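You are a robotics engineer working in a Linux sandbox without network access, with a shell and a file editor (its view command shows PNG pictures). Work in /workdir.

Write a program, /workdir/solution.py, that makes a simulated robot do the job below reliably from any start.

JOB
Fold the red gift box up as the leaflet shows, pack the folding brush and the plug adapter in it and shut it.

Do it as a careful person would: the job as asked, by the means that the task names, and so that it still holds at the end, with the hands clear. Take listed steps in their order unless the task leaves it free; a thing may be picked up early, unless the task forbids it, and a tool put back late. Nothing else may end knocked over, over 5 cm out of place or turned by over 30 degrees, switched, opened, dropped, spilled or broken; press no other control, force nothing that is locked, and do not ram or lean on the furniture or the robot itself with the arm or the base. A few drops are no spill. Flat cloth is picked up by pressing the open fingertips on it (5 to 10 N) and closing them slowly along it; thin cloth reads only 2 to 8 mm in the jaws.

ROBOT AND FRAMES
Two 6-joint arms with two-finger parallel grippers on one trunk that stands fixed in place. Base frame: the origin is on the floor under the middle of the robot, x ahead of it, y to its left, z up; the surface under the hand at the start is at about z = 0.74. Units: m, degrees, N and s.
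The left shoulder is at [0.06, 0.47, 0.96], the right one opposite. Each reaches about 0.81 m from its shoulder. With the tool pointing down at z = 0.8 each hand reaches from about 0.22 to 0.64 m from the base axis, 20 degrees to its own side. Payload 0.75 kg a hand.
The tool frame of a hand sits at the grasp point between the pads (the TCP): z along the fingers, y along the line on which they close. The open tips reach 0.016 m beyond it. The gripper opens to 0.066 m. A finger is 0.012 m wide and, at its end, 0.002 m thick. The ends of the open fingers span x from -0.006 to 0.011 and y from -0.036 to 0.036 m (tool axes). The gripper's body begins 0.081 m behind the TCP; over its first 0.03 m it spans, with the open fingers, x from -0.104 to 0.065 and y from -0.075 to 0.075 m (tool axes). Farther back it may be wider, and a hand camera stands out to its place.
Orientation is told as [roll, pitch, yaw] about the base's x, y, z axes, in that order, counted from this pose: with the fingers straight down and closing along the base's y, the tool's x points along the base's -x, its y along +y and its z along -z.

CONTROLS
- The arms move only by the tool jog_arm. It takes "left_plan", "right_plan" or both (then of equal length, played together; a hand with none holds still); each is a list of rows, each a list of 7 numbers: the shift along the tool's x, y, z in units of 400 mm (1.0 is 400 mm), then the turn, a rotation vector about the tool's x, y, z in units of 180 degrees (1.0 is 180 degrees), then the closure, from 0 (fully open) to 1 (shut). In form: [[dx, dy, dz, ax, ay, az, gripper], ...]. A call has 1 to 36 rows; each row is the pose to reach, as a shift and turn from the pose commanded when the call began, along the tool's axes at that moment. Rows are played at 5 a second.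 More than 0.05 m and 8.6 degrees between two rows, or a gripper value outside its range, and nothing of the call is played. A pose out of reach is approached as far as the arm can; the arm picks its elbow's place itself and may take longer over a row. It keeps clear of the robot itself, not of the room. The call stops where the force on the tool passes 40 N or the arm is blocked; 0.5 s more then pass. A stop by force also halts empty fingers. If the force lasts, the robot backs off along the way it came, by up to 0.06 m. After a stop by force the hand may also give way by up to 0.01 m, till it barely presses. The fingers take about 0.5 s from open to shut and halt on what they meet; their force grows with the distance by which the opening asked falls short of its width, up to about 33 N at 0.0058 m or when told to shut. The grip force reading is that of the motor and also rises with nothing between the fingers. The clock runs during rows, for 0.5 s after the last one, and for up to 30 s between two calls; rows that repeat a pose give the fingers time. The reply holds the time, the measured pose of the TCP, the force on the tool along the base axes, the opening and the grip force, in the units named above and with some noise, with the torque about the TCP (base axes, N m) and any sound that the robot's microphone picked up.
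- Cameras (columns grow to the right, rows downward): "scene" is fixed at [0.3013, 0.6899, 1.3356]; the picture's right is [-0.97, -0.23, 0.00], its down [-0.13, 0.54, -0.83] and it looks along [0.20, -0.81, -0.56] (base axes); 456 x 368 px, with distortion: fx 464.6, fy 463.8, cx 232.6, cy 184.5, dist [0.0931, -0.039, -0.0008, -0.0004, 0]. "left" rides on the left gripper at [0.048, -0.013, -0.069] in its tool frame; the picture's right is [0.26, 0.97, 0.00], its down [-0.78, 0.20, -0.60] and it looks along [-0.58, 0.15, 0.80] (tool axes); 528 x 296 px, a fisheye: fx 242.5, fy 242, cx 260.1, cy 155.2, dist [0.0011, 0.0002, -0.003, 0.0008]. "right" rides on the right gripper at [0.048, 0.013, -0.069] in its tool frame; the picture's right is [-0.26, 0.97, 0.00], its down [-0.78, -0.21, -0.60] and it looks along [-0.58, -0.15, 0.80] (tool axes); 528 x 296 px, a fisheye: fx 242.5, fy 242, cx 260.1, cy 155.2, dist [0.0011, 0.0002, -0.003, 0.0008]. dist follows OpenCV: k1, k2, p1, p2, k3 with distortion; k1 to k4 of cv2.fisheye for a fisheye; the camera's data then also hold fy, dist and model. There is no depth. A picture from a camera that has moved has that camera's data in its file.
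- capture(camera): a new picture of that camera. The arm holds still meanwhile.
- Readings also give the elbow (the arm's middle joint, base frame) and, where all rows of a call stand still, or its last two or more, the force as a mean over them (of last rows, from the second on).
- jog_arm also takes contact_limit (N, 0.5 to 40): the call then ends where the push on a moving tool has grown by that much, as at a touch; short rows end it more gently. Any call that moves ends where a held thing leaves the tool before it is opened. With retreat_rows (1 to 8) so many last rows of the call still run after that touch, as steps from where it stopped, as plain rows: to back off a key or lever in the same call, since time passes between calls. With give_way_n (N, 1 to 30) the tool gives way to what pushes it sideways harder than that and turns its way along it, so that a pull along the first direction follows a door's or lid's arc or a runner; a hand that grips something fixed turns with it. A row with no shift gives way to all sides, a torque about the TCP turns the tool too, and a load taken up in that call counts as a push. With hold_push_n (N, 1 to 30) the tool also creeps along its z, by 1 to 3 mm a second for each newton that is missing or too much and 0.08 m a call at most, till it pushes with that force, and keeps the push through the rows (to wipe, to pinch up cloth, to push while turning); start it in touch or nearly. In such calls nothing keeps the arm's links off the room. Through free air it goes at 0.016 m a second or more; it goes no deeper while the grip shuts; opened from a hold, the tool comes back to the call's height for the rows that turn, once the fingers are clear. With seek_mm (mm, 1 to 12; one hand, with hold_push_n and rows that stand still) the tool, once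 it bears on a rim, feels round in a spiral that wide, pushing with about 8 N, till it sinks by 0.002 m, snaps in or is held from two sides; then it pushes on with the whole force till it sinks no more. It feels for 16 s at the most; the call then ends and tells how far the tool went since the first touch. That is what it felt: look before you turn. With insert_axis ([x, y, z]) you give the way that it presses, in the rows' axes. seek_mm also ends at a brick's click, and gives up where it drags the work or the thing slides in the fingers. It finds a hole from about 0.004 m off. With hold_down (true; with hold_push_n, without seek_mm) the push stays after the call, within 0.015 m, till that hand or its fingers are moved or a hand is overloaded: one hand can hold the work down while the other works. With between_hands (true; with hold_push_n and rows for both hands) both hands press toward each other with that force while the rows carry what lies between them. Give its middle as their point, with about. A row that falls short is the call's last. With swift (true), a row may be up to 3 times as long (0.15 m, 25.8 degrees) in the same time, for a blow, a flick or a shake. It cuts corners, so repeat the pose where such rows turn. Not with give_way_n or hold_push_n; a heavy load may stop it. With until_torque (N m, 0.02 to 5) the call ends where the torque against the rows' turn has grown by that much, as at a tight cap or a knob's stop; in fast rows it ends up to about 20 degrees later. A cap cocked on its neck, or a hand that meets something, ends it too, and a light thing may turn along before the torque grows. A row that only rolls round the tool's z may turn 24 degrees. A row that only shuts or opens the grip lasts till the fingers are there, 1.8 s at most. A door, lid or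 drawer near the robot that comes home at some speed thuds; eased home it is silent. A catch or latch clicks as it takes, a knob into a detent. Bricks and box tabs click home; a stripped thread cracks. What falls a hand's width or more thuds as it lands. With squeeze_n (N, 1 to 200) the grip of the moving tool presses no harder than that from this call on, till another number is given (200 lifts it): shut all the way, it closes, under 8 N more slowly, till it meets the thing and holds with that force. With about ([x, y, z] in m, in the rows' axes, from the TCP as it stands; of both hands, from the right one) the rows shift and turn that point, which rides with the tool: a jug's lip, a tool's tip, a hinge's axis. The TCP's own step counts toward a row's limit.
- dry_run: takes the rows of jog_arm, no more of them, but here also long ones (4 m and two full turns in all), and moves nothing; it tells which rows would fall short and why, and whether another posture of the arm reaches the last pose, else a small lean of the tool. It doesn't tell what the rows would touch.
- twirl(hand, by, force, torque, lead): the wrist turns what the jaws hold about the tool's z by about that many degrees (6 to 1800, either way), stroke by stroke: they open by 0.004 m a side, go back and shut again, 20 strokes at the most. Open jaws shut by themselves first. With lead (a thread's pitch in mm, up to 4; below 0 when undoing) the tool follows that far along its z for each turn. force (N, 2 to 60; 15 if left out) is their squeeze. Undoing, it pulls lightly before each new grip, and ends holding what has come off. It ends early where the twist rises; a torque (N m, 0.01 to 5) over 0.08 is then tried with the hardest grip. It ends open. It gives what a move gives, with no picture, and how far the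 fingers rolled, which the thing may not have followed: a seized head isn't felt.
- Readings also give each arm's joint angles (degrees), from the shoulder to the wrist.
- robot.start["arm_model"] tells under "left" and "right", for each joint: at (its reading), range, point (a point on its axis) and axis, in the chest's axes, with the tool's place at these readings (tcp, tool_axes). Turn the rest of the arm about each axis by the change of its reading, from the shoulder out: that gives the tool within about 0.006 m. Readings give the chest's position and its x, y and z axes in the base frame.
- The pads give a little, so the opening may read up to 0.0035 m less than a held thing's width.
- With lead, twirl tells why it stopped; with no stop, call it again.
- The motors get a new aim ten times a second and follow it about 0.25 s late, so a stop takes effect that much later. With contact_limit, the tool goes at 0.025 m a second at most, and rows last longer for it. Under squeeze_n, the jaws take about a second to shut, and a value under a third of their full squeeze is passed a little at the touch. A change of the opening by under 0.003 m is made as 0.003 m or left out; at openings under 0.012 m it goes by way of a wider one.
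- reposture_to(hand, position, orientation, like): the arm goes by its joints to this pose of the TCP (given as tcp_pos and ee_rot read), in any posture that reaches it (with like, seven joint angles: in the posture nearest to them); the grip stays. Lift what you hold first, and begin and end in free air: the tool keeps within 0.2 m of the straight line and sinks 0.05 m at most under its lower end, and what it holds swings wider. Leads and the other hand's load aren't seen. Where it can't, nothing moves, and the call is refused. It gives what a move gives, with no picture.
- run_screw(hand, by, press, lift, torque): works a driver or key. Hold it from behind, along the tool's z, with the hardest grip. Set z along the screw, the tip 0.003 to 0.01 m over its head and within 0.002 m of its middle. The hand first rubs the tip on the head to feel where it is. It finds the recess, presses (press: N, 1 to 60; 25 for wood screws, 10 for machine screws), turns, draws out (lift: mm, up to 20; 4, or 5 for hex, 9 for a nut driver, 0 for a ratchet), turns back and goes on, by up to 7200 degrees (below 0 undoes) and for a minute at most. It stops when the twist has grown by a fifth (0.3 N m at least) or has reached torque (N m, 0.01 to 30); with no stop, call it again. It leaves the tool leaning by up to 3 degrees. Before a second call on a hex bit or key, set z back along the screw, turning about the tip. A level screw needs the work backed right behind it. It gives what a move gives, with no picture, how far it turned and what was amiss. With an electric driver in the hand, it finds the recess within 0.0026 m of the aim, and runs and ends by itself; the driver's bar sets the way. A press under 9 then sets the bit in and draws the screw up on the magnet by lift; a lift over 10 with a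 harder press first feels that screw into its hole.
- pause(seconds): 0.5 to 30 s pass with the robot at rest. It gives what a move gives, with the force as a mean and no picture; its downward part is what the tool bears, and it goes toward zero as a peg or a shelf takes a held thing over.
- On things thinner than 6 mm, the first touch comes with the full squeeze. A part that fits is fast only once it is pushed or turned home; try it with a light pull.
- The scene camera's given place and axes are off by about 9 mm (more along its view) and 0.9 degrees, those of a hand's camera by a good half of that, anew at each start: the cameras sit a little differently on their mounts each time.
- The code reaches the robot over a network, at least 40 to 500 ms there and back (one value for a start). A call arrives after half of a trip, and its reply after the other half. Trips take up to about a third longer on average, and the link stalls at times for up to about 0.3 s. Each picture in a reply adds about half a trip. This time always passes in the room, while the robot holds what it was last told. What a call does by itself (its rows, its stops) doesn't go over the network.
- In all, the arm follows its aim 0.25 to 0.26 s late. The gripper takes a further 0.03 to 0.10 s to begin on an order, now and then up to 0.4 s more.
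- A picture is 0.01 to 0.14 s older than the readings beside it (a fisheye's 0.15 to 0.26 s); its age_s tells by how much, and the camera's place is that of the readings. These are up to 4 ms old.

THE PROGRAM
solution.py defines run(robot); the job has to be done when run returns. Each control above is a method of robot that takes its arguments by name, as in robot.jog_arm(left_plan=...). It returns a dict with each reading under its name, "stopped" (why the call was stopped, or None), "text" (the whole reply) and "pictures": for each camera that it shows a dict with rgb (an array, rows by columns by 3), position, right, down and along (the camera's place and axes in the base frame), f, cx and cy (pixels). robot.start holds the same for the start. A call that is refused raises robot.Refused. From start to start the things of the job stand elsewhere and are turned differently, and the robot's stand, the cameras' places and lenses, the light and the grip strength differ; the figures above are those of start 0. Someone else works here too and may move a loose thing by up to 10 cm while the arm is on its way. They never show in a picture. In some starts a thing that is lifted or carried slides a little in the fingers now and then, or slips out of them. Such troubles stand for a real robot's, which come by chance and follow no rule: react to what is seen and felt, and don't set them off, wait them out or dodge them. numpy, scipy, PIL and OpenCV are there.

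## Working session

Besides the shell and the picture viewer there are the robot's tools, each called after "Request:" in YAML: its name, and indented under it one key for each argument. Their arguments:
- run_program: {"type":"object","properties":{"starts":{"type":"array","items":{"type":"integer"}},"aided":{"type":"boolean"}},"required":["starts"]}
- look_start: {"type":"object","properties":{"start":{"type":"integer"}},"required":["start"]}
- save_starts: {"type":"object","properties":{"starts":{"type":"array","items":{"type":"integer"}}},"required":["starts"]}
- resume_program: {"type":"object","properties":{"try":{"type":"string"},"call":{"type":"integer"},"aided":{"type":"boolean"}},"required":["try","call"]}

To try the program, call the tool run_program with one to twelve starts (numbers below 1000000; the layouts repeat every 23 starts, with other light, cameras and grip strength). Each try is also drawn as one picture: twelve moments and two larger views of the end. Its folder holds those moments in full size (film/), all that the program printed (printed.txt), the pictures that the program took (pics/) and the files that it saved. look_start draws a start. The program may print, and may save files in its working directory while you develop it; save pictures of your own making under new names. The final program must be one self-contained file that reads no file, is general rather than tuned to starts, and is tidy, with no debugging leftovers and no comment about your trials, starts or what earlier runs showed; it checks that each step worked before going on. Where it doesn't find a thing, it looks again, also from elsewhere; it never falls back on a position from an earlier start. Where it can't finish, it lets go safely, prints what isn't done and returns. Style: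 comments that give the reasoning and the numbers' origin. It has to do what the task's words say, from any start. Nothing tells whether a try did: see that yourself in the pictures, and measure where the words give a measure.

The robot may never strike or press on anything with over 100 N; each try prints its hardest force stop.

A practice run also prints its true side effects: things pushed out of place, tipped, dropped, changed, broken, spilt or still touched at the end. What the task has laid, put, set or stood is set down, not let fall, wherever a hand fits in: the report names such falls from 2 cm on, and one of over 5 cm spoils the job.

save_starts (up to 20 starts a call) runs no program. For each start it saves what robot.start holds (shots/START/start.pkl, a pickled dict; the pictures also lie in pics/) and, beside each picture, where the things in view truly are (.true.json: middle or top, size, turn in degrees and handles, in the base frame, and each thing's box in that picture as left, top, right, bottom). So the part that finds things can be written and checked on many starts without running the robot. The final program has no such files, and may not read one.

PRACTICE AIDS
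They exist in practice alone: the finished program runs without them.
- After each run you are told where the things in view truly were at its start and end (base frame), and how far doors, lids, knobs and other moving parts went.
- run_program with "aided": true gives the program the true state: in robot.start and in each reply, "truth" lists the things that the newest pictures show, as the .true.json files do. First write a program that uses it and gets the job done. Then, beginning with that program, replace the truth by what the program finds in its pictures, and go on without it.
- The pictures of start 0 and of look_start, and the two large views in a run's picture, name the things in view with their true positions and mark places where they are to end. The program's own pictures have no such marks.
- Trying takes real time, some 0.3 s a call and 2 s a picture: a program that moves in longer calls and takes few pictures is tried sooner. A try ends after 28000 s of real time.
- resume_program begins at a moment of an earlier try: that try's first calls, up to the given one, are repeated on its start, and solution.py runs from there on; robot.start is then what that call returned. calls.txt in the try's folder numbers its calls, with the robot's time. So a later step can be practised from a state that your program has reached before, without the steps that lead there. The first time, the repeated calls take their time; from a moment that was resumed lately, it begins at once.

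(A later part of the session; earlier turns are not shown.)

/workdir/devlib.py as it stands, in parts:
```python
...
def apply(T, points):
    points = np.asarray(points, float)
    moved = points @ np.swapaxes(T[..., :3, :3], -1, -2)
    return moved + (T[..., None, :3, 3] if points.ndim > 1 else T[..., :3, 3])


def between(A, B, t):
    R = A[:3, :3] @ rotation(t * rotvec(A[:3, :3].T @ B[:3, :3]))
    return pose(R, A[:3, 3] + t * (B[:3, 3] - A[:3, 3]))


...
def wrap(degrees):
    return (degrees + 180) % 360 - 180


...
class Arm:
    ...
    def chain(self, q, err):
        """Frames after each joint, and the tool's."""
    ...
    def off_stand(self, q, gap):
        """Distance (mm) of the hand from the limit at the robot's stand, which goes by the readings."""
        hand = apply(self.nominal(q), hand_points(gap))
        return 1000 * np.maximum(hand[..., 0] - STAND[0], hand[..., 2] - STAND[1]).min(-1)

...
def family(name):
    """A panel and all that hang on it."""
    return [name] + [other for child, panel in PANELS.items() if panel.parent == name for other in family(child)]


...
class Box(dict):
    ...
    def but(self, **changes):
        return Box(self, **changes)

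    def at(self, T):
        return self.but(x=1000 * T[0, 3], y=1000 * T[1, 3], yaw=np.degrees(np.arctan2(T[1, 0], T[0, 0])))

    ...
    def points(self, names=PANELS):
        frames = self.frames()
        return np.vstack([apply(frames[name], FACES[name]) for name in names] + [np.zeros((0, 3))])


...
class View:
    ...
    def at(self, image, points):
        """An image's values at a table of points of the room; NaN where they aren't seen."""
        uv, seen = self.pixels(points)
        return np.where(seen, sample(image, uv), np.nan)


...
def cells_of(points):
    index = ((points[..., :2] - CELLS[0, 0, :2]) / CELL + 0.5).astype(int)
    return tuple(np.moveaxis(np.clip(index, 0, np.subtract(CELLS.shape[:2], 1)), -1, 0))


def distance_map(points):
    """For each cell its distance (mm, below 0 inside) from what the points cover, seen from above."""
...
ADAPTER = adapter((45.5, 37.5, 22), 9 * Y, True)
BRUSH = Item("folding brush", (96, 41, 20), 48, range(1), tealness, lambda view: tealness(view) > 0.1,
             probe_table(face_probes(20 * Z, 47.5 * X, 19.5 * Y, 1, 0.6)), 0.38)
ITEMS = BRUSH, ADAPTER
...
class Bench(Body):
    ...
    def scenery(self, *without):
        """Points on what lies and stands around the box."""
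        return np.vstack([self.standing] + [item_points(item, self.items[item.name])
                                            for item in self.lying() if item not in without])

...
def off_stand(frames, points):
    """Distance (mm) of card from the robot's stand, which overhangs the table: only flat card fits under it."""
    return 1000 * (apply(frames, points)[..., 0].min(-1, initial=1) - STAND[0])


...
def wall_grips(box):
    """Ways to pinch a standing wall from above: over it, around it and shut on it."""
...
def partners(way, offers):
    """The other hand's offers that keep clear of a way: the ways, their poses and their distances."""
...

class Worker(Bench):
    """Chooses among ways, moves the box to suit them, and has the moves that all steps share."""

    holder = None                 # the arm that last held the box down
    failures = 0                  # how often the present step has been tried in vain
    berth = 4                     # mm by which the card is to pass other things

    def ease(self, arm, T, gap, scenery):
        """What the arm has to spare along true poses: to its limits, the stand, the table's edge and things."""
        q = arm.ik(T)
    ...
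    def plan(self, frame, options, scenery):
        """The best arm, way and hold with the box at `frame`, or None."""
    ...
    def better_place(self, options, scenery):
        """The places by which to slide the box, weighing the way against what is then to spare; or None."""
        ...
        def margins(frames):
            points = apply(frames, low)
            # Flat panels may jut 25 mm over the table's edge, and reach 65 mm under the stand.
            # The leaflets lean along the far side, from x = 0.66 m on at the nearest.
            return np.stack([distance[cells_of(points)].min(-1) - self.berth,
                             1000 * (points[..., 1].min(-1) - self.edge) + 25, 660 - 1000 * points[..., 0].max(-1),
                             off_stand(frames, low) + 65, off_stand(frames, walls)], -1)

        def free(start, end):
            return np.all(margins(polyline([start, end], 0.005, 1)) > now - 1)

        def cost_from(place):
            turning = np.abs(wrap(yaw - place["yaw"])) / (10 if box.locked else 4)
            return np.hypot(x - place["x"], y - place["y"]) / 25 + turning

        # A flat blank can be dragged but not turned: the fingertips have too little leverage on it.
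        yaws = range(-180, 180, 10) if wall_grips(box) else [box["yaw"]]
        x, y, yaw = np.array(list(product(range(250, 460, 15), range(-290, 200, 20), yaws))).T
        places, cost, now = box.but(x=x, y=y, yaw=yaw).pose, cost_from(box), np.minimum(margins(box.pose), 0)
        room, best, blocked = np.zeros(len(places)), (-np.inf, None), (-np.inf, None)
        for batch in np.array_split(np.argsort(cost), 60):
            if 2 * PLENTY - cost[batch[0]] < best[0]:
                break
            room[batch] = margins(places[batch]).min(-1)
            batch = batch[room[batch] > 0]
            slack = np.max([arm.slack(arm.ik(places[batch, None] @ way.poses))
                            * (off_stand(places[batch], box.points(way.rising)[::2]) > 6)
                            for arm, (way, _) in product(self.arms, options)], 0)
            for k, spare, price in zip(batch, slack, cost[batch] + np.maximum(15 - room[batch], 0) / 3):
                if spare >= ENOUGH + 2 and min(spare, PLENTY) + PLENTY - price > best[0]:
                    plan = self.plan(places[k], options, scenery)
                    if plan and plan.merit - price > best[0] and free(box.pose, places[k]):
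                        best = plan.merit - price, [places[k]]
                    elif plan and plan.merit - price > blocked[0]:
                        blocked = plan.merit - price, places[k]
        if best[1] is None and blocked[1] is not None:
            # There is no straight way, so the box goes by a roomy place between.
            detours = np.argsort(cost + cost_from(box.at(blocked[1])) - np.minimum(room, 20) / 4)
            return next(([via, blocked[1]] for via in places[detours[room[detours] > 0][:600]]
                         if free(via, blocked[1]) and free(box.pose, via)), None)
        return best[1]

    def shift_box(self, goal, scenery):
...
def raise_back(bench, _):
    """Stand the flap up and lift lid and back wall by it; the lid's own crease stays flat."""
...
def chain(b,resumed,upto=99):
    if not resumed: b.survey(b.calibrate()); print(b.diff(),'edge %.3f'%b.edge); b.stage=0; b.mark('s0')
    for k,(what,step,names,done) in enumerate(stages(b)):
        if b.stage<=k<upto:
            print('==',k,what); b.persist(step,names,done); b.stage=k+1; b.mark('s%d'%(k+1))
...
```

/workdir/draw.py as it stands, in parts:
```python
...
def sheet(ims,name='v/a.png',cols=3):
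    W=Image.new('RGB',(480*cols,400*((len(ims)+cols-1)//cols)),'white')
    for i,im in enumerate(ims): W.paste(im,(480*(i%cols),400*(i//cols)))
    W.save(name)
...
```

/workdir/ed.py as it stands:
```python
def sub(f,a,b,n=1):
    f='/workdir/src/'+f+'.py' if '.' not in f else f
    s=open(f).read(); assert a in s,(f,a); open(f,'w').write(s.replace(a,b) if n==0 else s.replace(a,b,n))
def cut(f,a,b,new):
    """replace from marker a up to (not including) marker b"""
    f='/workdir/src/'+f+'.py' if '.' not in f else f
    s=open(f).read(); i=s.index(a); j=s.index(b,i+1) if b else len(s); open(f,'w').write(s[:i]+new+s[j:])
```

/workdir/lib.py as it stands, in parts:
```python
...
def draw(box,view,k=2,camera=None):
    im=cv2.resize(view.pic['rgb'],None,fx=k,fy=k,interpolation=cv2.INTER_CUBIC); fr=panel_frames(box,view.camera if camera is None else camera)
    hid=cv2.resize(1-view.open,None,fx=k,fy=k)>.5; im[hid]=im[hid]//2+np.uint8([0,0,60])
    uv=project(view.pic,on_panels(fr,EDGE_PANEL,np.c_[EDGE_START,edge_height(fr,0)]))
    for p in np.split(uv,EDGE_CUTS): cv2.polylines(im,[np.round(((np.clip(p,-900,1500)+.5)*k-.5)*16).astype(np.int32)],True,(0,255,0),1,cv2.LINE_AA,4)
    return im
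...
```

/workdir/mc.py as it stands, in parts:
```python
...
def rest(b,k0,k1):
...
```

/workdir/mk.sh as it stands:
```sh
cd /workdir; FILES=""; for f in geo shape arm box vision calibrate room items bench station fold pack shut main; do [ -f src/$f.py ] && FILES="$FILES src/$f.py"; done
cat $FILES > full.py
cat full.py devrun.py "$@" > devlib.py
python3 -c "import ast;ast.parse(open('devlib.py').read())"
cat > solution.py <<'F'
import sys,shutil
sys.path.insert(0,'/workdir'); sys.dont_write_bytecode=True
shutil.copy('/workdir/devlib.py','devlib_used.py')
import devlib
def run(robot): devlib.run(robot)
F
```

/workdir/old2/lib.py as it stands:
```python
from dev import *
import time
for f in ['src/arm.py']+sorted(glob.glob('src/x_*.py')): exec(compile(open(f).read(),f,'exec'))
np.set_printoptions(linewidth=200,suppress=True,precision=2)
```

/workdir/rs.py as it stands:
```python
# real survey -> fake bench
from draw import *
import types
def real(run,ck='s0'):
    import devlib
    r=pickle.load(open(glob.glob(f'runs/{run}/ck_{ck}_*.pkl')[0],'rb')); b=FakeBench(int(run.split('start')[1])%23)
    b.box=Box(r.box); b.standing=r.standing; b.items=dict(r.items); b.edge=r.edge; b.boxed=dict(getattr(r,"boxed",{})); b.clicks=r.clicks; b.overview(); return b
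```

```bash
cd /workdir && cp full.py final_v1.py && cat devrun.py exp_chain.py fake.py; sed -n 1,60p draw.py
```

```text
# ======================= dev wrapper
import pickle,os,sys,traceback,time
np.set_printoptions(linewidth=200,suppress=True,precision=1)
NAMES={'lid':'lid','lid flap':'flap','back wall':'back','left lid wing':'left_wing','right lid wing':'right_wing','left front ear':'left_front_ear','right front ear':'right_front_ear','left back ear':'left_back_ear','right back ear':'right_back_ear','left side':'left_side','right side':'right_side','front wall':'front','wall top':'rim','inner wall':'inner'}
SHORT={n:(''.join(w[0] for w in n.split('_')).upper() if '_' in n else n) for n in PANELS}
PIV={'lid':(0,123.8),'flap':(0,246.6),'back':(0,66.5),'left_wing':(-87,185.5),'right_wing':(87,185.5),'left_front_ear':(-120.7,-63.2),'right_front_ear':(120.7,-63.2),'left_back_ear':(-120.7,63.2),'right_back_ear':(120.7,63.2),'left_side':(-91.5,0),'right_side':(91.5,0),'front':(0,-66.5),'rim':(0,-123.5),'inner':(0,-130.5)}
def truth_box(things,old=None,guess=None):
    T={t['name'].replace('red gift box ',''):t for t in things}
    B=Box(old or {}); parts={NAMES[k]:t for k,t in T.items() if k in NAMES}
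    for n,t in parts.items(): B[n]=t['now']
    t=T.get('red gift box')
    if t: B.update(x=t['centre'][0]*1000,y=t['centre'][1]*1000,yaw=t['yaw'])
    if 'inside' in T: B['yaw']=T['inside']['yaw']
    ref=guess or old
    if ref and abs(wrap(B['yaw']-ref['yaw']))>135: B['yaw']=wrap(B['yaw']+180)
    def known(n): return n=='base' or (n in parts and known(PANELS[n][0]))
    use=[n for n in parts if known(PANELS[n][0])]
    if use:
        x0=np.array([B['x'],B['y'],B['yaw']],float)
        def res(x):
            b=B.but(x=x[0],y=x[1],yaw=x[2]); fr=b.frames(); F=b.pose
            return np.r_[np.concatenate([(apply(F@fr[n],mm(*PIV[n],1.5))-parts[n]['pivot'])[:2]*1000 for n in use]),(x-x0)*([1,1,1] if t else [.001,.001,.01])]
        x=least_squares(res,x0,max_nfev=5).x; B.update(x=x[0],y=x[1],yaw=x[2])
    B.seen=set(parts); B.lift=(t['centre'][2]-.7415,t.get('tilt')) if t else None
    return B
def brief(B,skip=True):
    return '(%.0f %.0f %.1f) '%(B['x'],B['y'],B['yaw'])+' '.join('%s%s%.0f'%(SHORT[n],'=' if n in getattr(B,'seen',PANELS) else '~',B[n]) for n in PANELS if n!='base' and abs(B[n])>1.5 and not(skip and n in SIDES+EARS+['front'] and abs(B[n]-88)<4.6) and not(skip and n in('rim','inner') and abs(B['inner']-99)<5 and abs(B['rim']-82)<5))+(' UP%.0f,%s'%(B.lift[0]*1000,B.lift[1]) if getattr(B,'lift',None) and (B.lift[0]>.0015 or (B.lift[1] or 0)>1) else '')
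class DevBench(Worker):
    def __init__(s,robot):
        s.calls=0; s.log=[]; s.seen=robot.start.get('truth',[]); s._tb=None; s._old=None; s.npic=0; s.wall=0
        super().__init__(robot)
    def call(s,control,**k):
        t=time.time(); r=super().call(control,**k); s.calls+=1; s.wall+=time.time()-t
        if 'truth' in r: s.seen=r['truth']; s._old=s._tb or s._old; s._tb=None
        for l in r['text'].split('\n'):
            if any(w in l for w in('heard','stopped','short')) and 'truth' not in l: print('   ',s.calls,'NOTE',l[:200])
        return r
    def view(s,arm=None):
        v=super().view(arm); s.npic+=1
        s.log.append(dict(call=s.calls,pic={k:(x.hand if k=='arm' and x else x) for k,x in v.pic.items()},camera=v.camera,open=np.packbits(v.open>0),truth=s.seen,box=s.box and dict(s.box),err=[a.err for a in s.arms]))
        return v
    @property
    def true(s):
        if s._tb is None: s._tb=truth_box(s.seen,s._old,s.box)
        return s._tb
    def tell(s,a,tag=''):
        if not s.seen: print(s.calls,tag,a.hand[0],'gap %.1f'%a.gap); return
        F=inv(s.box.pose); T=F@a.now; D=F@a.goal
        P=apply(inv(s.true.pose)@a.now,np.array([[3,k*a.gap/2,16] for k in(1,-1)])/1000)*1000
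        f=lambda v,n=0:','.join('%.*f'%(n,x) for x in v)
        print(s.calls,tag,a.hand[0],'off',f((T[:3,3]-D[:3,3])*1000),'tips',f(P[0],1),f(P[1],1),'F',f(F[:3,:3]@a.force),'gap %.1f'%a.gap,brief(s.true))
    def mark(s,name):
        rb,lg=s.robot,s.log; s.robot=None; s.log=[]
        pickle.dump(s,open('ck_%s_%d.pkl'%(name,s.calls),'wb')); s.robot,s.log=rb,lg; print('MARK',name,s.calls,'pics',s.npic,'wall %.0f cpu %.0f sim %.0f'%(s.wall,time.process_time(),s.reply['time_s']))
    def diff(s):
        if not s.seen: return brief(s.box)
        B,T=s.box,s.true
        return brief(B)+' | err %.0f %.0f %.1f '%(B['x']-T['x'],B['y']-T['y'],wrap(B['yaw']-T['yaw']))+' '.join('%s%+.0f'%(SHORT[n],B[n]-T[n]) for n in T.seen if abs(B[n]-T[n])>(3.5 if n not in ('rim','inner') else 8))+(' UP%.0f,%s'%(T.lift[0]*1000,T.lift[1]) if T.lift and (T.lift[0]>.0015 or (T.lift[1] or 0)>1) else '')
    verbose=False
    def together(s,tracks,hold=0,**o):
        try: super().together(tracks,hold,**o)
        finally:
            if s.verbose:
                for t in tracks:
                    if t[0].busy: s.tell(t[0],'    ')
    def look(s):
        MM.clear()
        try: super().look()
        finally: print(s.calls,'look',' '.join(MM),s.diff())
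    def glance(s,arm,*a,**k):
        MM.clear(); B=s.box
        try: super().glance(arm,*a,**k)
        finally: print(s.calls,' glance',arm.hand[0],' '.join(MM),'%.1f %.1f %.1f'%tuple(s.box[k]-B[k] for k in('x','y','yaw')),s.diff().split('|')[-1] if s.loose else '')
    def station(s,*a):
        r=super().station(*a); print(s.calls,'station',r[0].hand[0].upper(),r[1] if len(str(r[1]))<40 else ''); return r
    def shift_box(s,goal,sc):
        super().shift_box(goal,sc); print(s.calls,' shifted',s.diff())
    def grip(s,arm,*a,**k):
        g=super().grip(arm,*a,**k); s.tell(arm,'  grip'); return g
    def anchor(s,*a):
        B=s.box; super().anchor(*a); print(s.calls,'  anchor %.1f %.1f'%(s.box['x']-B['x'],s.box['y']-B['y']),s.diff().split('|')[-1])
MM=[]; _mm=mismatch
def mismatch(*a):
    r=_mm(*a); MM.append('%.3f'%r); return r
_fi=find_item
def find_item(*a):
    r=_fi(*a); print('   find',a[0].name[:4],'%.2f'%r[1],r[0][:2,3]*1000); return r
def chain(b,resumed,upto=99):
    if not resumed: b.survey(b.calibrate()); print(b.diff(),'edge %.3f'%b.edge); b.stage=0; b.mark('s0')
    for k,(what,step,names,done) in enumerate(stages(b)):
        if b.stage<=k<upto:
            print('==',k,what); b.persist(step,names,done); b.stage=k+1; b.mark('s%d'%(k+1))
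def run(robot):
    sys.stdout=open('dev.txt','w',buffering=1)
    if robot.start['time_s']>0.5: b=pickle.load(open('/workdir/resume.pkl','rb')); b.robot=robot; b.loose=dict(b.loose); b.boxed=getattr(b,"boxed",None) or dict(getattr(b,"packed",{})); b.fallen=getattr(b,"fallen",set()); b.laid=getattr(b,"laid",set(b.boxed))
    else: b=DevBench(robot)
    try: body(b,robot.start['time_s']>0.5)
    except Exception: traceback.print_exc(file=sys.stdout)
    finally: pickle.dump(b.log,open('log.pkl','wb'))
def body(b,resumed):
    b.verbose=True; chain(b,resumed,12)
# kinematic stand-in: perfect tracking, no physics, no pictures
from lib import *
import traceback
CUR=[None]
class Rb:
    def __init__(s,st): s.start=st
class FakeBench(Worker):
    def __init__(s,n):
        super().__init__(Rb(start(n))); CUR[0]=s; s.n=n; s.box=box_true(truth(n)); s.items={it.name:true_item(n,it) for it in ITEMS}; s.out=[]; s.rows=0; s.shifts=0
        s.edge=EDGE[n]/1000; x0=.452 if n in(1,3,4,5,6,14,15,17,19,20,22) else .404; y0=s.edge+.51
        H=np.zeros(CELLS.shape[:2]); x,y=CELLS[...,0]-x0,CELLS[...,1]-y0
        H[(x>.048)&(x<.2)&(y>.016)&(y<.11)]=.055; H[(x>.072)&(y>.14)]=.12; s.standing=standing_points(H); s.reply={'text':'click','stopped':None,'time_s':1}; s.low=(99,99)
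    def together(s,tracks,hold=0,**o):
        for arm,J,gap,push in tracks:
            if np.isnan(J).any(): raise Trouble('NaN')
            if gap is not None: arm.gap=float(np.ravel(gap)[-1]); arm.closure=closure_for(arm.gap)
            s.low=(min(s.low[0],arm.slack(np.array(J))),min(s.low[1],arm.off_stand(np.array(J),arm.gap).min()))
            arm.q=arm.aim=J[-1]
        s.rows+=len(J)+hold
    def sync(s,arm,q): pass
    def view(s,arm=None): return None
    def look(s): s.overview(); s.loose={}
    def glance(s,arm,*a,**k): pass
    def anchor(s,*a): pass
    def expect(s,**k):
        f=sys._getframe(1)
        if f.f_code.co_name=='stroke' and 'top' in f.f_locals: k={n:s.box[n]+25 for n in k}
        super().expect(**k)
    def note_item(s,it,*a): return it
    def grip(s,arm,T,sq,push=0,least=4):
        f=sys._getframe(1); n=f.f_code.co_name; s.go(arm,T)
        arm.gap=f.f_locals['span']+f.f_locals['inset'] if n=='stand_up' and least!=4 else dict(press_home=8.6,take=39,crease_lid=9).get(n,2.2); arm.closure=1
        if n=='press_home': s.clicks+=2
        return arm.gap
    def shift_box(s,goal,sc):
        super().shift_box(goal,sc); s.shifts+=1; s.out.append('(%.0f,%.0f,%.0f)'%(s.box['x'],s.box['y'],s.box['yaw']))
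    def station(s,*a):
        r=super().station(*a); s.out.append(r[0].hand[0].upper()); return r
    def park(s,arm): s.out.append('p'); super().park(arm)
def find_item(it,v,al): return CUR[0].items[it.name].copy(),1
_f=slide
def slide(b,it,*a):
    b.out.append('~'+it.name[0]); r=_f(b,it,*a); b.out.append('%.0f,%.0f~'%tuple(b.items[it.name][:2,3]*1000)); return r
_d=drag
def drag(b,it,*a):
    b.out.append('DRAG'); _d(b,it,*a); b.out.append('%.0f,%.0f~'%tuple(b.items[it.name][:2,3]*1000))
import lib; lib.find_item=find_item; lib.slide=slide; lib.drag=drag
EDGE=[-352,-252,-352,-300,-252,-304,-252,-300,-352,-304,-400,-304,-304,-352,-304,-252,-352,-252,-404,-352,-252,-300,-252]
if __name__=='__main__':
  for n in map(int,sys.argv[1:]):
    b=FakeBench(n); t=time.time(); b.overview()
    for name,step,names,done in stages(b):
        b.out.append('|'+step.__name__[:1]+step.__name__.split('_')[1][:2])
        try:
            while todo:=[k for k in names if not done(k)]: step(b,todo); b.look()
        except Trouble as e: b.out.append('FAIL %s @%s'%(e,'/'.join(f.name for f in traceback.extract_tb(e.__traceback__)[1:]))); break
        if b.low[0]<1 or b.low[1]<0: b.out.append('LOW%.0f/%.0f'%b.low)
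        b.low=(99,99)
    print(n,'%ds'%(time.time()-t),'shifts',b.shifts,'rows',b.rows,''.join(b.out),flush=True)
from fake import *
from PIL import Image,ImageDraw
def draw(b,extra=()):
    im=Image.new('RGB',(480,400),'white'); d=ImageDraw.Draw(im)
    def uv(p): p=np.asarray(p); return np.c_[(0.45-p[...,1].ravel())*500,(0.85-p[...,0].ravel())*500]
    for u,v in uv(b.standing): d.point((u,v),'green')
    for it in ITEMS:
        if it.name in b.items:
            for u,v in uv(item_points(it,b.items[it.name])): d.point((u,v),'blue')
    for B,c in [(b.box,'red')]+[(e,'orange') for e in extra]:
        fr=B.frames()
        for n,p in PANELS.items():
            P=uv(apply(B.pose@fr[n],np.c_[p.corners,0*p.corners[:,0]]/1000)); d.line([tuple(x) for x in P]+[tuple(P[0])],c)
    d.line([(0,(.85-.18)*500),(480,(.85-.18)*500)],'black'); d.line([((.45-b.edge)*500,0),((.45-b.edge)*500,400)],'black')
    d.text((5,5),str(b.n),'black'); return im
def until_fail(n,upto=99):
    b=FakeBench(n); b.overview()
    for k,(name,step,names,done) in enumerate(stages(b)[:upto]):
        try:
            while todo:=[k for k in names if not done(k)]: step(b,todo); b.look()
        except Trouble as e: print(n,name,e); b.fail=(step,todo); break
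    return b
def sheet(ims,name='v/a.png',cols=3):
    W=Image.new('RGB',(480*cols,400*((len(ims)+cols-1)//cols)),'white')
    for i,im in enumerate(ims): W.paste(im,(480*(i%cols),400*(i//cols)))
    W.save(name)
if __name__=='__main__':
    bs=[until_fail(int(n)) for n in sys.argv[1:]]; sheet([draw(b) for b in bs])
    import pickle
    for b in bs: b.fail=(b.fail[0].__name__,b.fail[1]) if hasattr(b,'fail') else None; pickle.dump(b,open(f'v/fail{b.n}.pkl','wb'))
```

```bash
cd /workdir && grep -n "^def raise_back" -B32 -A48 src/fold.py; cat src/room.py
```

```text
291-    if not 6 < arm.gap < 11:
292-        raise Trouble("the inner wall did not come to the front wall")
293-    bench.expect(inner=rest_angle(108))
294-    for up, force in ((8, 8), (7, 14), (6, 19), (5, 23), (4, 27)):
295-        if bench.clicks < TABS:
296-            bench.work(arm, across_front(spin, 9, along, up), push=force, step=0.002, hold=3)
297-    if bench.clicks:
298-        bench.expect(front=90, rim=82, inner=98)
299-    bench.work(arm, across_front(spin, 9, along), hold=2)
300-    bench.release(arm, 26)
301-    bench.leave(arm, move(0, 0, 75) @ arm.goal)
302-
303-
304-def press_tabs(bench, _):
305-    """Take the double wall anew, if possible at another place, when a tab has not clicked."""
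306-    places = np.random.default_rng(round(bench.reply["time_s"])).permutation([-45, 0, 45])[:2]
307-    ways = [Way((spin, along), np.array([across_front(spin, 44, along, up) for up in (80, 9)]), 44)
308-            for spin, along in product(SPINS, places)]
309-    arm, (spin, along), _ = bench.station(ways)
310-    bench.approach(arm, move(0, -5, 0) @ across_front(spin, 44, along, 80), 44)
311-    bench.work(arm, move(0, -5, 0) @ across_front(spin, 44, along))
312-    press_home(bench, arm, spin, along)
313-
314-
315-def swung(crease, grip, angle, roll, outward=0.0):
316-    """A pinch with its fingertips carried round a crease by `angle`, but the hand rolled by only `roll`."""
317-    axis = FLAT.hinge(crease) @ move(0, 0, -CARD / 2)
318-    tips = inv(axis) @ grip @ inv(FINGERTIP)
319-    place = apply(turn(1, -angle) @ move(outward, 0, 0), tips[:3, 3])
320-    return axis @ pose(p=place) @ turn(1, -roll) @ pose(tips[:3, :3]) @ FINGERTIP
321-
322-
323:def raise_back(bench, _):
324-    """Stand the flap up and lift lid and back wall by it; the lid's own crease stays flat."""
325-    def at(spot, angle, roll=0.0):
326-        return swung("back", spot.pinch, angle, roll, np.minimum(angle / 3, 3))
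327-
328-    ways = [Way(spot, np.array([*spot.poses, *at(spot, np.linspace(0, 95, 6)),
329-                                at(spot, 42, 52), at(spot, 44, 15) @ move(0, 0, -60)]), CARD, slice(6, None),
330-                family("back")) for spot in spots("flap")]
331-    states = [bench.box.but(back=back, lid=8, flap=0) for back in (0, 70, 82, 94)]
332-    arm, spot, hold = bench.station(ways, holds(states, BASE_PLACES, 10))
333-    stand_up(bench, arm, spot)
334-    bench.hold(bench.other(arm), hold, 8)
335-    bench.expect(flap=52, back=40, lid=2)
336-    bench.work(arm, *at(spot, np.linspace(0, 94, 30)), hold=SET)
337-    # On the way up the flap was bent back, so it is set again on the way down.
338-    bench.work(arm, *at(spot, np.linspace(94, 55, 10)), *at(spot, *np.linspace((55, 0), (42, 52), 12).T), hold=SET)
339-    bench.work(arm, *at(spot, 44, np.linspace(48, 15, 6)))
340-    bench.release(arm, 40)
341-    bench.leave(arm, arm.goal @ move(0, 0, -60))
342-    bench.leave(bench.other(arm))


# ---------------------------------------------------------------- the room

# The table seen from above, in cells of 4 mm.
CELL = 0.004
CELLS = np.stack(np.meshgrid(np.arange(0, 0.9, CELL), np.arange(-0.7, 0.7, CELL), TABLE, indexing="ij"), -1)[:, :, 0]


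def mean_seen(values, extra=1e-6):
    """Mean over the views that saw something; `extra` more views are taken to have seen nothing there."""
    return np.nansum(values, 0) / (np.isfinite(values).sum(0) + extra)


def brightness(view):
    return np.log(view.rgb[..., 1:].mean(2) + 10)


def greenness(view):
    """0.07 to 0.25 on the green mat, over 0.45 on the brush, under 0.025 on the rest."""
    green = (view.rgb[..., 1] - view.rgb[..., 0]) / (view.rgb[..., 1] + 25)
    # The lightest things, table and paper, are white: what they show is the camera's cast.
    light = view.rgb.min(2)
    return green - np.clip(np.median(green[light >= np.percentile(light, 90)]), -0.1, 0.1)


def table_edge(views, box):
    """y of the table's right edge: the sharpest straight fall in brightness on that side of the box."""
    light = np.array([view.at(brightness(view), CELLS) for view in views])
    falls = mean_seen(light[:, :, 2:] - light[:, :, :-2], 0.3)[int(0.25 / CELL):int(0.72 / CELL)]
    y = CELLS[0, 1:-1, 1]
    return y[np.argmax(np.median(falls, 0) * (y < box["y"] / 1000 - 0.05))]


def neighbour_heights(views):
    """Heights of what stands on the green mat next door: its cells that no picture shows green."""
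    green = np.array([view.at(greenness(view), CELLS) for view in views])
    card = mean_seen([view.at(view.vote, CELLS) for view in views]) > 0.3
    mat = (green > 0.047) & (green < 0.35)
    mostly = mean_seen(np.where(np.isfinite(green), mat, np.nan)) > 0.5
    boxes = cv2.connectedComponentsWithStats(cv2.morphologyEx(np.uint8(mostly), cv2.MORPH_OPEN, np.ones((3, 3))))[2]
    heights = np.zeros(CELLS.shape[:2])
    boxes = boxes[1:][boxes[1:, 4] * CELL ** 2 > 0.004]
    if len(boxes):
        column, row = boxes[:, :2].min(0) + 3
        # The pegs along its side are under 0.055 m high; farther in stands a bowl of 0.11 m.
        heights[row:, column:] = 0.055
        heights[row + 15:, column + 32:] = 0.12
        bare = (mat.sum(0) >= 2) | mostly | card
        heights *= cv2.morphologyEx(np.uint8(~bare), cv2.MORPH_OPEN, np.ones((3, 3))) | (heights > 0.1)
    return heights


def cells_of(points):
    index = ((points[..., :2] - CELLS[0, 0, :2]) / CELL + 0.5).astype(int)
    return tuple(np.moveaxis(np.clip(index, 0, np.subtract(CELLS.shape[:2], 1)), -1, 0))


def distance_map(points):
    """For each cell its distance (mm, below 0 inside) from what the points cover, seen from above."""
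    taken = np.zeros(CELLS.shape[:2], np.uint8)
    taken[cells_of(points)] = 1
    taken = cv2.morphologyEx(taken, cv2.MORPH_CLOSE, np.ones((5, 5)))
    outside, inside = (cv2.distanceTransform(mask, cv2.DIST_L2, 5) for mask in (1 - taken, taken))
    return 1000 * CELL * (outside - np.maximum(inside - 1, 0))


def standing_points(heights):
    """Points on the tops of what stands within the arms' reach: 12 mm apart, and all along the rims."""
    heights = cv2.dilate(heights, np.ones((5, 5)))      # blur in the pictures takes some 8 mm off the rims
    keep = heights > cv2.erode(heights, np.ones((3, 3)))
    keep[::3, ::3] = True
    tops = (CELLS + heights[..., None] * Z)[keep & (heights > 0)]
    return tops[(tops[:, 0] < 0.8) & (np.abs(tops[:, 1]) < 0.55)]
```

```bash
cd /workdir && cat > exp.py <<'E'
def body(b,resumed):
    chain(b,resumed,8)
E
sh mk.sh exp.py; cat src/bench.py | sed -n '/def survey/,/def aim_camera/p' | head -120
```

```text
    def survey(self, views):
        """Learn where the table ends and what is on it."""
        views = views[-2:] + self.sweep(580)
        self.edge = table_edge(views, self.box)
        self.standing = standing_points(neighbour_heights(views))
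        for item in ITEMS:
            self.note_item(item, views)
```

Request:
run_program:
  starts: [2308]
  aided: true

```text
start 2308: the program ran to its end; ended at 1321 s after 655 calls; force stops 0; side effects: none; picture: runs/115_start2308/film.png
truly, at the start (base frame, m): red gift box middle [0.355, -0.144, 0.741], turned 2.0 degrees; folding brush middle [0.575, -0.019, 0.75], turned 47.0 degrees; red gift box inside top [0.355, -0.142, 0.743], turned 2.0 degrees; plug adapter middle [0.59, -0.214, 0.751], turned -128.0 degrees; lamp lens middle [0.437, 0.635, 0.753], turned -90.0 degrees; medium roller middle [0.509, 0.634, 0.771], turned -90.0 degrees; heat dial middle [0.437, 0.696, 0.748], turned -50.0 degrees; small roller middle [0.437, 0.759, 0.771], turned -90.0 degrees; small roller middle [0.509, 0.696, 0.771], turned -90.0 degrees; red gift box inner wall middle [0.362, -0.302, 0.741], turned to -0.0 degrees (shut 90.0, open 0.0); red gift box wall top middle [0.361, -0.271, 0.741], turned to -0.0 degrees (shut 90.0, open 0.0); red gift box right front ear middle [0.479, -0.232, 0.741], turned to -0.0 degrees (shut 90.0, open 0.0); red gift box front wall middle [0.359, -0.239, 0.741], turned to -0.0 degrees (shut 90.0, open 0.0); air baffle middle [0.47, 0.535, 0.752], turned -90.0 degrees; medium roller middle [0.509, 0.759, 0.771], turned -90.0 degrees; large roller middle [0.581, 0.634, 0.771], turned -90.0 degrees
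truly, at the end (base frame, m): red gift box middle [0.402, -0.287, 0.742], turned 0.0 degrees; folding brush middle [0.575, -0.019, 0.75], turned 47.0 degrees; red gift box inside top [0.402, -0.286, 0.743], turned 0.0 degrees; plug adapter middle [0.59, -0.214, 0.751], turned -128.0 degrees; red gift box left side middle [0.31, -0.287, 0.77], turned to 89.6 degrees (shut 90.0, open 0.0); red gift box left back ear middle [0.34, -0.222, 0.77], turned to 86.0 degrees (shut 90.0, open 0.0); red gift box left lid wing middle [0.31, -0.099, 0.762], turned to 72.7 degrees (shut 90.0, open 0.0); red gift box wall top middle [0.402, -0.351, 0.799], turned to 80.0 degrees (shut 90.0, open 0.0); red gift box inner wall middle [0.402, -0.347, 0.772], turned to 99.1 degrees (shut 90.0, open 0.0); red gift box lid flap middle [0.403, -0.017, 0.742], turned to 0.8 degrees (shut 90.0, open 0.0); red gift box front wall middle [0.402, -0.354, 0.77], turned to 89.6 degrees (shut 90.0, open 0.0); red gift box lid middle [0.403, -0.102, 0.742], turned to 0.1 degrees (shut 90.0, open 0.0); red gift box back wall middle [0.403, -0.192, 0.741], turned to -0.0 degrees (shut 90.0, open 0.0); red gift box right back ear middle [0.465, -0.222, 0.77], turned to 85.4 degrees (shut 90.0, open 0.0); red gift box right lid wing middle [0.497, -0.099, 0.761], turned to 69.8 degrees (shut 90.0, open 0.0); red gift box right side middle [0.494, -0.288, 0.77], turned to 89.7 degrees (shut 90.0, open 0.0)
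truly, parts that move: red gift box inner wall turns from 90 (shut) to 0 (open) degrees: -0 at the start, -0 to 110.1 on the way, 99.1 at the end; red gift box wall top turns from 90 (shut) to 0 (open) degrees: -0 at the start, -0 to 98.3 on the way, 80 at the end; red gift box right front ear turns from 90 (shut) to 0 (open) degrees: -0 at the start, -35.6 to 151.8 on the way, 89.6 at the end; red gift box front wall turns from 90 (shut) to 0 (open) degrees: -0 at the start, -0 to 90.5 on the way, 89.6 at the end; red gift box left front ear turns from 90 (shut) to 0 (open) degrees: -0 at the start, -31.4 to 148.4 on the way, 89.6 at the end; red gift box left side turns from 90 (shut) to 0 (open) degrees: -0 at the start, -0 to 149.5 on the way, 89.6 at the end; red gift box left back ear turns from 90 (shut) to 0 (open) degrees: 0 at the start, -31.8 to 150.1 on the way, 86 at the end; red gift box left lid wing turns from 90 (shut) to 0 (open) degrees: 0 at the start, 0 to 125.1 on the way, 72.7 at the end
```

```bash
cd /workdir && cp full.py solution.py; grep -v "^    \|glance\|grip\|anchor\|NOTE" runs/115_start2308/dev.txt | cut -c1-170 | sed -n '1,14p;/== 5/,$p' | head -60; ls runs/115_start2308/*.pkl
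```

```text
   find fold 0.72 [572.7 -21.6]
   find plug 0.64 [ 582.2 -212. ]
(355 -144 1.9)  | err 0 -0 -0.5  edge -0.352
MARK s0 108 pics 35 wall 61 cpu 23 sim 173
== 0 raise the sides
108 station R 
127 look 0.003 0.003 0.003 (347 -142 1.4) RS=4 | err -0 0 -0.6 
144 look 0.003 0.003 0.003 (337 -144 1.2) RS=24 | err -0 0 -0.4 
161 look 0.003 0.003 0.003 (329 -145 1.2) RS=43 | err -0 0 -0.6 
182 look 0.003 0.003 0.003 (324 -146 0.6) RS=72 | err -1 1 -0.6 
197 look 0.003 0.003 (399 -169 -0.4) RS=72 | err -1 -1 -0.6 
197  shifted (399 -169 -0.4) RS=72 | err -1 -1 -0.6 
197 station R 
214 look 0.003 0.003 0.003 (405 -173 -1.2) RS=73 LS=21 | err -0 -1 -0.5 
== 5 press its tabs home
464 station R (-1, np.int64(0))
482 look 0.007 0.007 0.007 (371 -150 28.1)  | err -1 1 -0.4 
MARK s6 482 pics 92 wall 348 cpu 40 sim 837
== 6 raise the lid's wings
482 station L 
499 look 0.007 0.007 0.007 (365 -150 28.4) RW=23 | err -1 1 -0.4 
521 look 0.007 0.007 0.007 (368 -151 28.6) RW=71 | err -0 0 -0.5 
535 look 0.007 0.007 (400 -287 -0.1) RW=71 | err -1 0 -0.5 
535  shifted (400 -287 -0.1) RW=71 | err -1 0 -0.5 
537 station R 
556 look 0.007 0.007 0.007 (400 -287 -0.0) RW=71 LW=29 | err -1 -0 -0.4 
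580 look 0.005 0.005 0.005 (401 -288 -0.9) RW=71 LW=72 | err -1 -1 -0.6 
MARK s7 580 pics 107 wall 426 cpu 47 sim 1021
== 7 raise the flap and the back wall
   find fold 0.81 [573.4 -24.4]
   find fold 0.76 [574.2 -24.5]
   find plug 0.70 [ 582. -213.]
Starting the step over: the box cannot be got to where the next step is within reach.
592 look 0.005 0.005 (401 -288 -0.8) RW=72 LW=72 | err -1 -0 -0.6 
   find fold 0.76 [574.  -24.9]
   find fold 0.78 [573.5 -24.4]
   find plug 0.66 [ 581.3 -212.6]
Starting the step over: the box cannot be got to where the next step is within reach.
605 look 0.005 0.005 (401 -288 -0.8) RW=72 LW=72 | err -1 -0 -0.6 
   find fold 0.76 [574.  -24.9]
   find fold 0.80 [573.7 -25.2]
   find plug 0.69 [ 580.9 -213.1]
Starting the step over: the box cannot be got to where the next step is within reach.
618 look 0.006 0.006 (401 -288 -0.8) RW=72 LW=72 | err -1 -0 -0.6 
   find fold 0.76 [574.  -24.9]
   find fold 0.73 [573.5 -24.4]
   find plug 0.71 [ 581.4 -212.5]
Starting the step over: the box cannot be got to where the next step is within reach.
631 look 0.005 0.005 (401 -288 -0.9) RW=72 LW=72 | err -1 -1 -0.6 
   find fold 0.71 [573.5 -25.6]
   find plug 0.64 [ 581.3 -212.6]
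Starting the step over: the box cannot be got to where the next step is within reach.
643 look 0.005 0.005 (401 -288 -0.8) RW=72 LW=72 | err -1 -1 -0.6 
   find fold 0.74 [574.  -24.9]
   find plug 0.70 [ 581.  -213.1]
Starting the step over: the box cannot be got to where the next step is within reach.
655 look 0.005 0.005 (401 -288 -0.9) RW=72 LW=72 | err -1 -1 -0.7 
Traceback (most recent call last):
  File "/workdir/devlib.py", line 2561, in run
  File "/workdir/devlib.py", line 2565, in body
runs/115_start2308/ck_s0_108.pkl
runs/115_start2308/ck_s1_250.pkl
runs/115_start2308/ck_s2_288.pkl
runs/115_start2308/ck_s3_388.pkl
runs/115_start2308/ck_s4_406.pkl
runs/115_start2308/ck_s5_464.pkl
runs/115_start2308/ck_s6_482.pkl
runs/115_start2308/ck_s7_580.pkl
runs/115_start2308/log.pkl
```

```bash
cd /workdir && cat lib.py | head -20; cat > t9.py <<'E'
from rs import *
import lib
b=real('115_start2308','s7')
class Stop(Exception): pass
def st(ways,offers=None):
    global OPT
    o=[(w,partners(w,offers)) for w in ways]; OPT=[(w,f) for w,f in o if f is None or f[0]]; raise Stop
b.station=st
try: raise_back(b,None)
except Stop: pass
print(len(OPT))
t=time.time()
for g in ([],[ADAPTER],[BRUSH],list(ITEMS)):
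    p=b.better_place(OPT,b.scenery(*g)); print([i.name for i in g],p and [(round(b.box.at(x)['x']),round(b.box.at(x)['y']),round(b.box.at(x)['yaw'])) for x in p],'%.1f'%(time.time()-t))
sc=b.scenery(); dist=distance_map(sc); card=b.box.points(); low=card[card[:,2]<.07]
good=[]
for yaw in range(-180,180,10):
  for x in range(250,460,15):
    for y in range(-290,200,20):
        F=b.box.but(x=x,y=y,yaw=yaw).pose; P=apply(F,low)
        m=[dist[cells_of(P)].min()-4,1000*(P[:,1].min()-b.edge)+25,660-1000*P[:,0].max(),off_stand(F,low)+65]
        if min(m)>0 and off_stand(F,b.box.points(family('back'))[::2])>6:
            pl=b.plan(F,OPT,sc)
            if pl: good.append((x,y,yaw,round(min(m)),round(pl.merit)))
print(len(good),good[:80])
ims=[draw(b,[b.box.but(x=g[0],y=g[1],yaw=g[2]) for g in good[::max(1,len(good)//3)]]),draw(b)]
sheet(ims,cols=2)
E
time python t9.py
```

```text
import json,pickle,glob,time,sys
from PIL import Image
for f in 'geo shape arm box vision'.split()+[f for f in 'calibrate room items bench station fold pack shut main'.split() if glob.glob(f'/workdir/src/{f}.py')]: exec(compile(open(f'/workdir/src/{f}.py').read(),f'src/{f}.py','exec'))
np.set_printoptions(linewidth=200,suppress=True,precision=2)
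def start(s): return pickle.load(open(f'/workdir/shots/{s}/start.pkl','rb'))
def truth(s):
    T={}
    for c in ['scene','left','right']:
        for t in json.load(open(f'/workdir/shots/{s}/pics/000_{c}.true.json'))['things']: T.setdefault(t['name'],t)
    return T
def box_true(T):
    b=T['red gift box']; a=b['yaw']; c=np.array(b['centre'])
    if 'red gift box lid flap' in T:
        v=np.array(T['red gift box lid flap']['pivot'])-b['centre']; a=np.degrees(np.arctan2(-v[0],v[1]))
    return Box(x=c[0]*1000,y=c[1]*1000,yaw=a)
def draw(box,view,k=2,camera=None):
    im=cv2.resize(view.pic['rgb'],None,fx=k,fy=k,interpolation=cv2.INTER_CUBIC); fr=panel_frames(box,view.camera if camera is None else camera)
    hid=cv2.resize(1-view.open,None,fx=k,fy=k)>.5; im[hid]=im[hid]//2+np.uint8([0,0,60])
    uv=project(view.pic,on_panels(fr,EDGE_PANEL,np.c_[EDGE_START,edge_height(fr,0)]))
    for p in np.split(uv,EDGE_CUTS): cv2.polylines(im,[np.round(((np.clip(p,-900,1500)+.5)*k-.5)*16).astype(np.int32)],True,(0,255,0),1,cv2.LINE_AA,4)
6
[] None 25.0
['plug adapter'] None 50.8
['folding brush'] None 71.3
['folding brush', 'plug adapter'] [(325, -90, -120)] 73.7
275 [(295, -50, -180, 32, 29), (295, -30, -180, 52, 37), (295, -10, -180, 72, 38), (295, 10, -180, 76, 36), (295, 30, -180, 56, 26), (295, 70, -180, 16, 27), (310, -50, -180, 32, 29), (310, -30, -180, 52, 39), (310, -10, -180, 72, 40), (310, 10, -180, 76, 36), (310, 30, -180, 56, 26), (310, 70, -180, 16, 27), (325, -50, -180, 32, 29), (325, -30, -180, 52, 40), (325, -10, -180, 72, 40), (325, 10, -180, 76, 36), (325, 30, -180, 56, 26), (325, 70, -180, 16, 26), (340, -50, -180, 32, 29), (340, -30, -180, 52, 40), (340, -10, -180, 72, 40), (340, 10, -180, 76, 36), (340, 30, -180, 56, 26), (355, -50, -180, 32, 29), (355, -30, -180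, 52, 40), (355, -10, -180, 72, 39), (355, 10, -180, 72, 36), (355, 30, -180, 56, 26), (370, -50, -180, 32, 29), (370, -30, -180, 52, 40), (370, -10, -180, 57, 38), (370, 10, -180, 56, 35), (370, 30, -180, 56, 32), (370, 50, -180, 36, 27), (385, -50, -180, 32, 29), (385, -30, -180, 40, 40), (385, -10, -180, 41, 38), (385, 10, -180, 40, 34), (385, 30, -180, 42, 30), (400, -50, -180, 28, 29), (400, -30, -180, 28, 40), (400, -10, -180, 28, 37), (400, 10, -180, 28, 33), (400, 30, -180, 28, 29), (415, -50, -180, 12, 29), (415, -30, -180, 12, 39), (415, -10, -180, 12, 36), (415, 10, -180, 12, 32), (415, 30, -180, 12, 28), (280, -50, -170, 24, 37), (280, -30, -170, 44, 40), (280, -10, -170, 63, 40), (280, 10, -170, 60, 34), (280, 30, -170, 40, 36), (280, 50, -170, 20, 32), (295, -50, -170, 24, 37), (295, -30, -170, 44, 40), (295, -10, -170, 64, 40), (295, 10, -170, 60, 37), (295, 30, -170, 40, 36), (295, 50, -170, 20, 32), (310, -50, -170, 24, 37), (310, -30, -170, 44, 40), (310, -10, -170, 64, 40), (310, 10, -170, 60, 37), (310, 30, -170, 40, 30), (310, 50, -170, 20, 30), (325, -50, -170, 24, 37), (325, -30, -170, 44, 40), (325, -10, -170, 64, 40), (325, 10, -170, 60, 38), (325, 30, -170, 40, 34), (325, 50, -170, 20, 32), (340, -50, -170, 24, 37), (340, -30, -170, 44, 40), (340, -10, -170, 64, 40), (340, 10, -170, 60, 34), (355, -50, -170, 24, 37), (355, -30, -170, 44, 40), (355, -10, -170, 52, 40)]
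real	1m27.748s
user	1m22.992s
sys	0m4.884s
```

View /workdir/v/a.png

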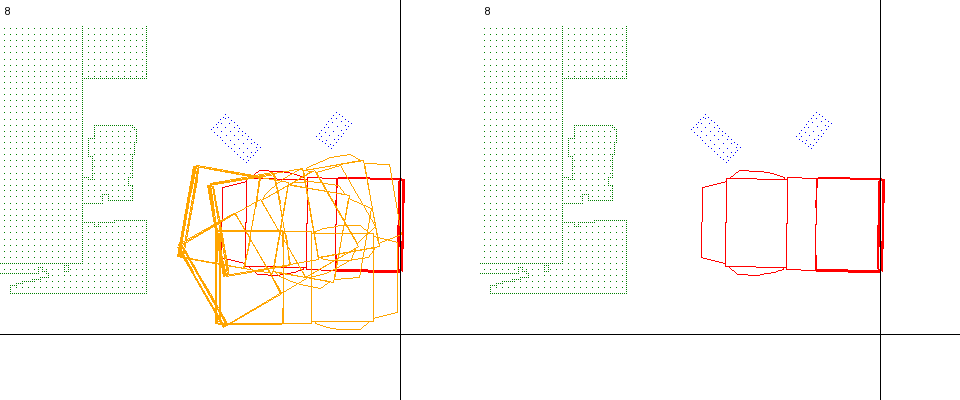

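```bash
cd /workdir && nproc && cat mc.py && head -30 src/geo.py && grep -n "def polyline" -A16 src/*.py && cat >> t9.py <<'E'
from collections import Counter
print(Counter(g[2] for g in good))
pickle.dump(good,open('v/good.pkl','wb'))
E
sed -i 's/^for g in (\[\],.*/for g in ():/' t9.py; python t9.py | tail -1
```

```text
2
from fake import *
import fake,copy
def upto(n,k):
    b=FakeBench(n); b.overview()
    for name,step,names,done in stages(b)[:k]:
        while todo:=[k for k in names if not done(k)]: step(b,todo); b.look()
    return b
def rest(b,k0,k1):
    CUR[0]=b; b.out=[]
    for name,step,names,done in stages(b)[k0:k1]:
        b.out.append('|'); b.failures=0
        while todo:=[k for k in names if not done(k)]:
            try: step(b,todo)
            except Trouble as e:
                b.out.append('{%s @%s}'%(e,'/'.join(f.name for f in traceback.extract_tb(e.__traceback__)[2:]))); b.back_off(); b.failures+=1
                if b.failures>2: return False
            b.look()
    return True
def displace(b,rng):
    for it in ITEMS:
        D=distance_map(with_box(b,b.scenery(it)))
        for _ in range(200):
            a=rng.uniform(0,6.283); r=rng.uniform(40,100); T=move(r*np.cos(a),r*np.sin(a),0)@b.items[it.name]@turn(2,rng.uniform(-30,30))
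            P=item_points(it,T)
            if D[cells_of(P)].min()>8 and P[:,1].min()>b.edge+.01 and P[:,0].max()<.73 and T[0,3]<.70: b.items[it.name]=T; break
if __name__=='__main__':
  for n in map(int,sys.argv[1:]):
    b0=upto(n,8)
    for s in range(5,11):
        b=copy.deepcopy(b0); displace(b,np.random.default_rng(100*n+s)); t=time.time()
        pos=' '.join('%.0f,%.0f,%.0f'%(*T[:2,3]*1000,np.degrees(np.arctan2(T[1,0],T[0,0]))) for T in b.items.values())
        ok=rest(b,8,9); print(n,s,'ok' if ok else 'FAIL','%ds'%(time.time()-t),pos,''.join(b.out),flush=True)
"""Fold the red gift box as its leaflet shows, pack the folding brush and the plug adapter, and shut it.

The flat blank first serves as a target to calibrate both arms and their cameras. From then on a
model of the box is fitted to the hands' pictures after every step: it tells where the box is
and how each crease stands, and so whether the step worked or has to be repeated.
"""
import re
from collections import namedtuple
from itertools import islice, product

import cv2
import numpy as np
from scipy.optimize import least_squares
from scipy.spatial.transform import Rotation

# ---------------------------------------------------------------- geometry
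# Poses are 4x4 matrices in metres; most helpers also take stacks of them.

X, Y, Z = np.eye(3)
TABLE = 0.74


def mm(*values):
    return np.array(values, float) / 1000


def unit(v):
    return np.asarray(v, float) / np.linalg.norm(v, axis=-1, keepdims=True)


src/geo.py:90:def polyline(poses, step, degrees):
src/geo.py-91-    """The poses, with straight pieces filled in between them."""
src/geo.py-92-    out = [poses[0]]
src/geo.py-93-    for A, B in zip(poses, poses[1:]):
src/geo.py-94-        d, a = apart(A, B)
src/geo.py-95-        n = int(max(1, np.ceil(d / step), np.ceil(a / degrees)))
src/geo.py-96-        out += [between(A, B, k / n) for k in range(1, n + 1)]
src/geo.py-97-    return np.array(out)
src/geo.py-98-
src/geo.py-99-
src/geo.py-100-def wrap(degrees):
src/geo.py-101-    return (degrees + 180) % 360 - 180
src/geo.py-102-
src/geo.py-103-
src/geo.py-104-def camera_pose(pic):
src/geo.py-105-    u, _, vt = np.linalg.svd(np.array([pic["right"], pic["down"], pic["along"]], float).T)
src/geo.py-106-    return pose(u @ vt, pic["position"])
Counter({-160: 61, -180: 49, -170: 48, -150: 39, 170: 29, -140: 20, 160: 18, 150: 6, -130: 5})
```

```bash
cd /workdir && cp -r src src_v1 && cat > e.py <<'E'
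from ed import *
sub('geo','''from itertools import islice, product
''','''from heapq import heappop, heappush
from itertools import islice, product
''')
sub('station','''class Worker(Bench):
''','''def detour(start, places, room, nearest, goals, free):
    """The stops on a way over a grid of places (x, y, yaw) to one of the goals, by Dijkstra's search; or None."""
    steps = np.array(list(product((-1, 0, 1), repeat=3)))
    queue, reached = [(0, k, []) for k in sorted(nearest)], set()
    while queue:
        cost, k, route = heappop(queue)
        if k in reached or not free(places[route[-1]] if route else start, places[k]):
            continue
        reached.add(k)
        route = route + [k]
        if k in goals:
            stops, route = [start], places[route]
            while len(route):     # each stop takes a new grip, so corners are cut where they can be
                last = next(n for n in reversed(range(len(route))) if free(stops[-1], route[n]))
                stops, route = stops + [route[last]], route[last + 1:]
            return stops[1:]
        around = np.ravel_multi_index((np.unravel_index(k, room.shape) + steps).T, room.shape, ("clip", "clip", "wrap"))
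        for n, length, spare in zip(around, np.linalg.norm(steps, axis=1), room.flat[around]):
            if spare > 0 and n not in reached:
                heappush(queue, (cost + length * (1 + 10 / spare), n, route))


class Worker(Bench):
''')
sub('station','''        yaws = range(-180, 180, 10) if wall_grips(box) else [box["yaw"]]
        x, y, yaw = np.array(list(product(range(250, 460, 15), range(-290, 200, 20), yaws))).T
        places, cost, now = box.but(x=x, y=y, yaw=yaw).pose, cost_from(box), np.minimum(margins(box.pose), 0)
        room, best, blocked = np.zeros(len(places)), (-np.inf, None), (-np.inf, None)
''','''        axes = range(250, 460, 15), range(-290, 200, 20), range(-180, 180, 10) if wall_grips(box) else [box["yaw"]]
        x, y, yaw = np.array(list(product(*axes))).T
        cost = np.hypot(x - box["x"], y - box["y"]) / 25 + np.abs(wrap(yaw - box["yaw"])) / (10 if box.locked else 4)
        places, now = box.but(x=x, y=y, yaw=yaw).pose, np.minimum(margins(box.pose), 0)
        room, best, blocked = np.zeros(len(places)), (-np.inf, None), set()
''')
sub('station','''        def cost_from(place):
            turning = np.abs(wrap(yaw - place["yaw"])) / (10 if box.locked else 4)
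            return np.hypot(x - place["x"], y - place["y"]) / 25 + turning

''','')
sub('station','''                    elif plan and plan.merit - price > blocked[0]:
                        blocked = plan.merit - price, places[k]
        if best[1] is None and blocked[1] is not None:
            # There is no straight way, so the box goes by a roomy place between.
            detours = np.argsort(cost + cost_from(box.at(blocked[1])) - np.minimum(room, 20) / 4)
            return next(([via, blocked[1]] for via in places[detours[room[detours] > 0][:600]]
                         if free(via, blocked[1]) and free(box.pose, via)), None)
        return best[1]
''','''                    elif plan:
                        blocked.add(k)
        if best[1] is None and blocked:
            nearest = [k for k in np.argsort(cost) if room[k] > 0][:30]
            return detour(box.pose, places, room.reshape([len(axis) for axis in axes]), nearest, blocked, free)
        return best[1]
''')
E
python e.py && cat > t10.py <<'E'
from rs import *
from mc import rest
import lib
b=real('115_start2308','s7')
_d=lib.detour
def dd(*a):
    t=time.time(); r=_d(*a); print('detour %.1fs'%(time.time()-t),r and [tuple(round(b.box.at(x)[k]) for k in('x','y','yaw')) for x in r],flush=True); return r
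lib.detour=dd
t=time.time(); print(rest(b,7,12),''.join(b.out),time.time()-t)
E
python t10.py
```

```text
detour 0.6s [(445, -150, 90), (430, -110, 130), (400, -70, 150)]
True |p(445,-150,90)(415,-70,150)pR|(370,10,150)L~f534,-54~RR|(430,-50,160)Rp|(370,30,90)L|L 35.355035066604614
```

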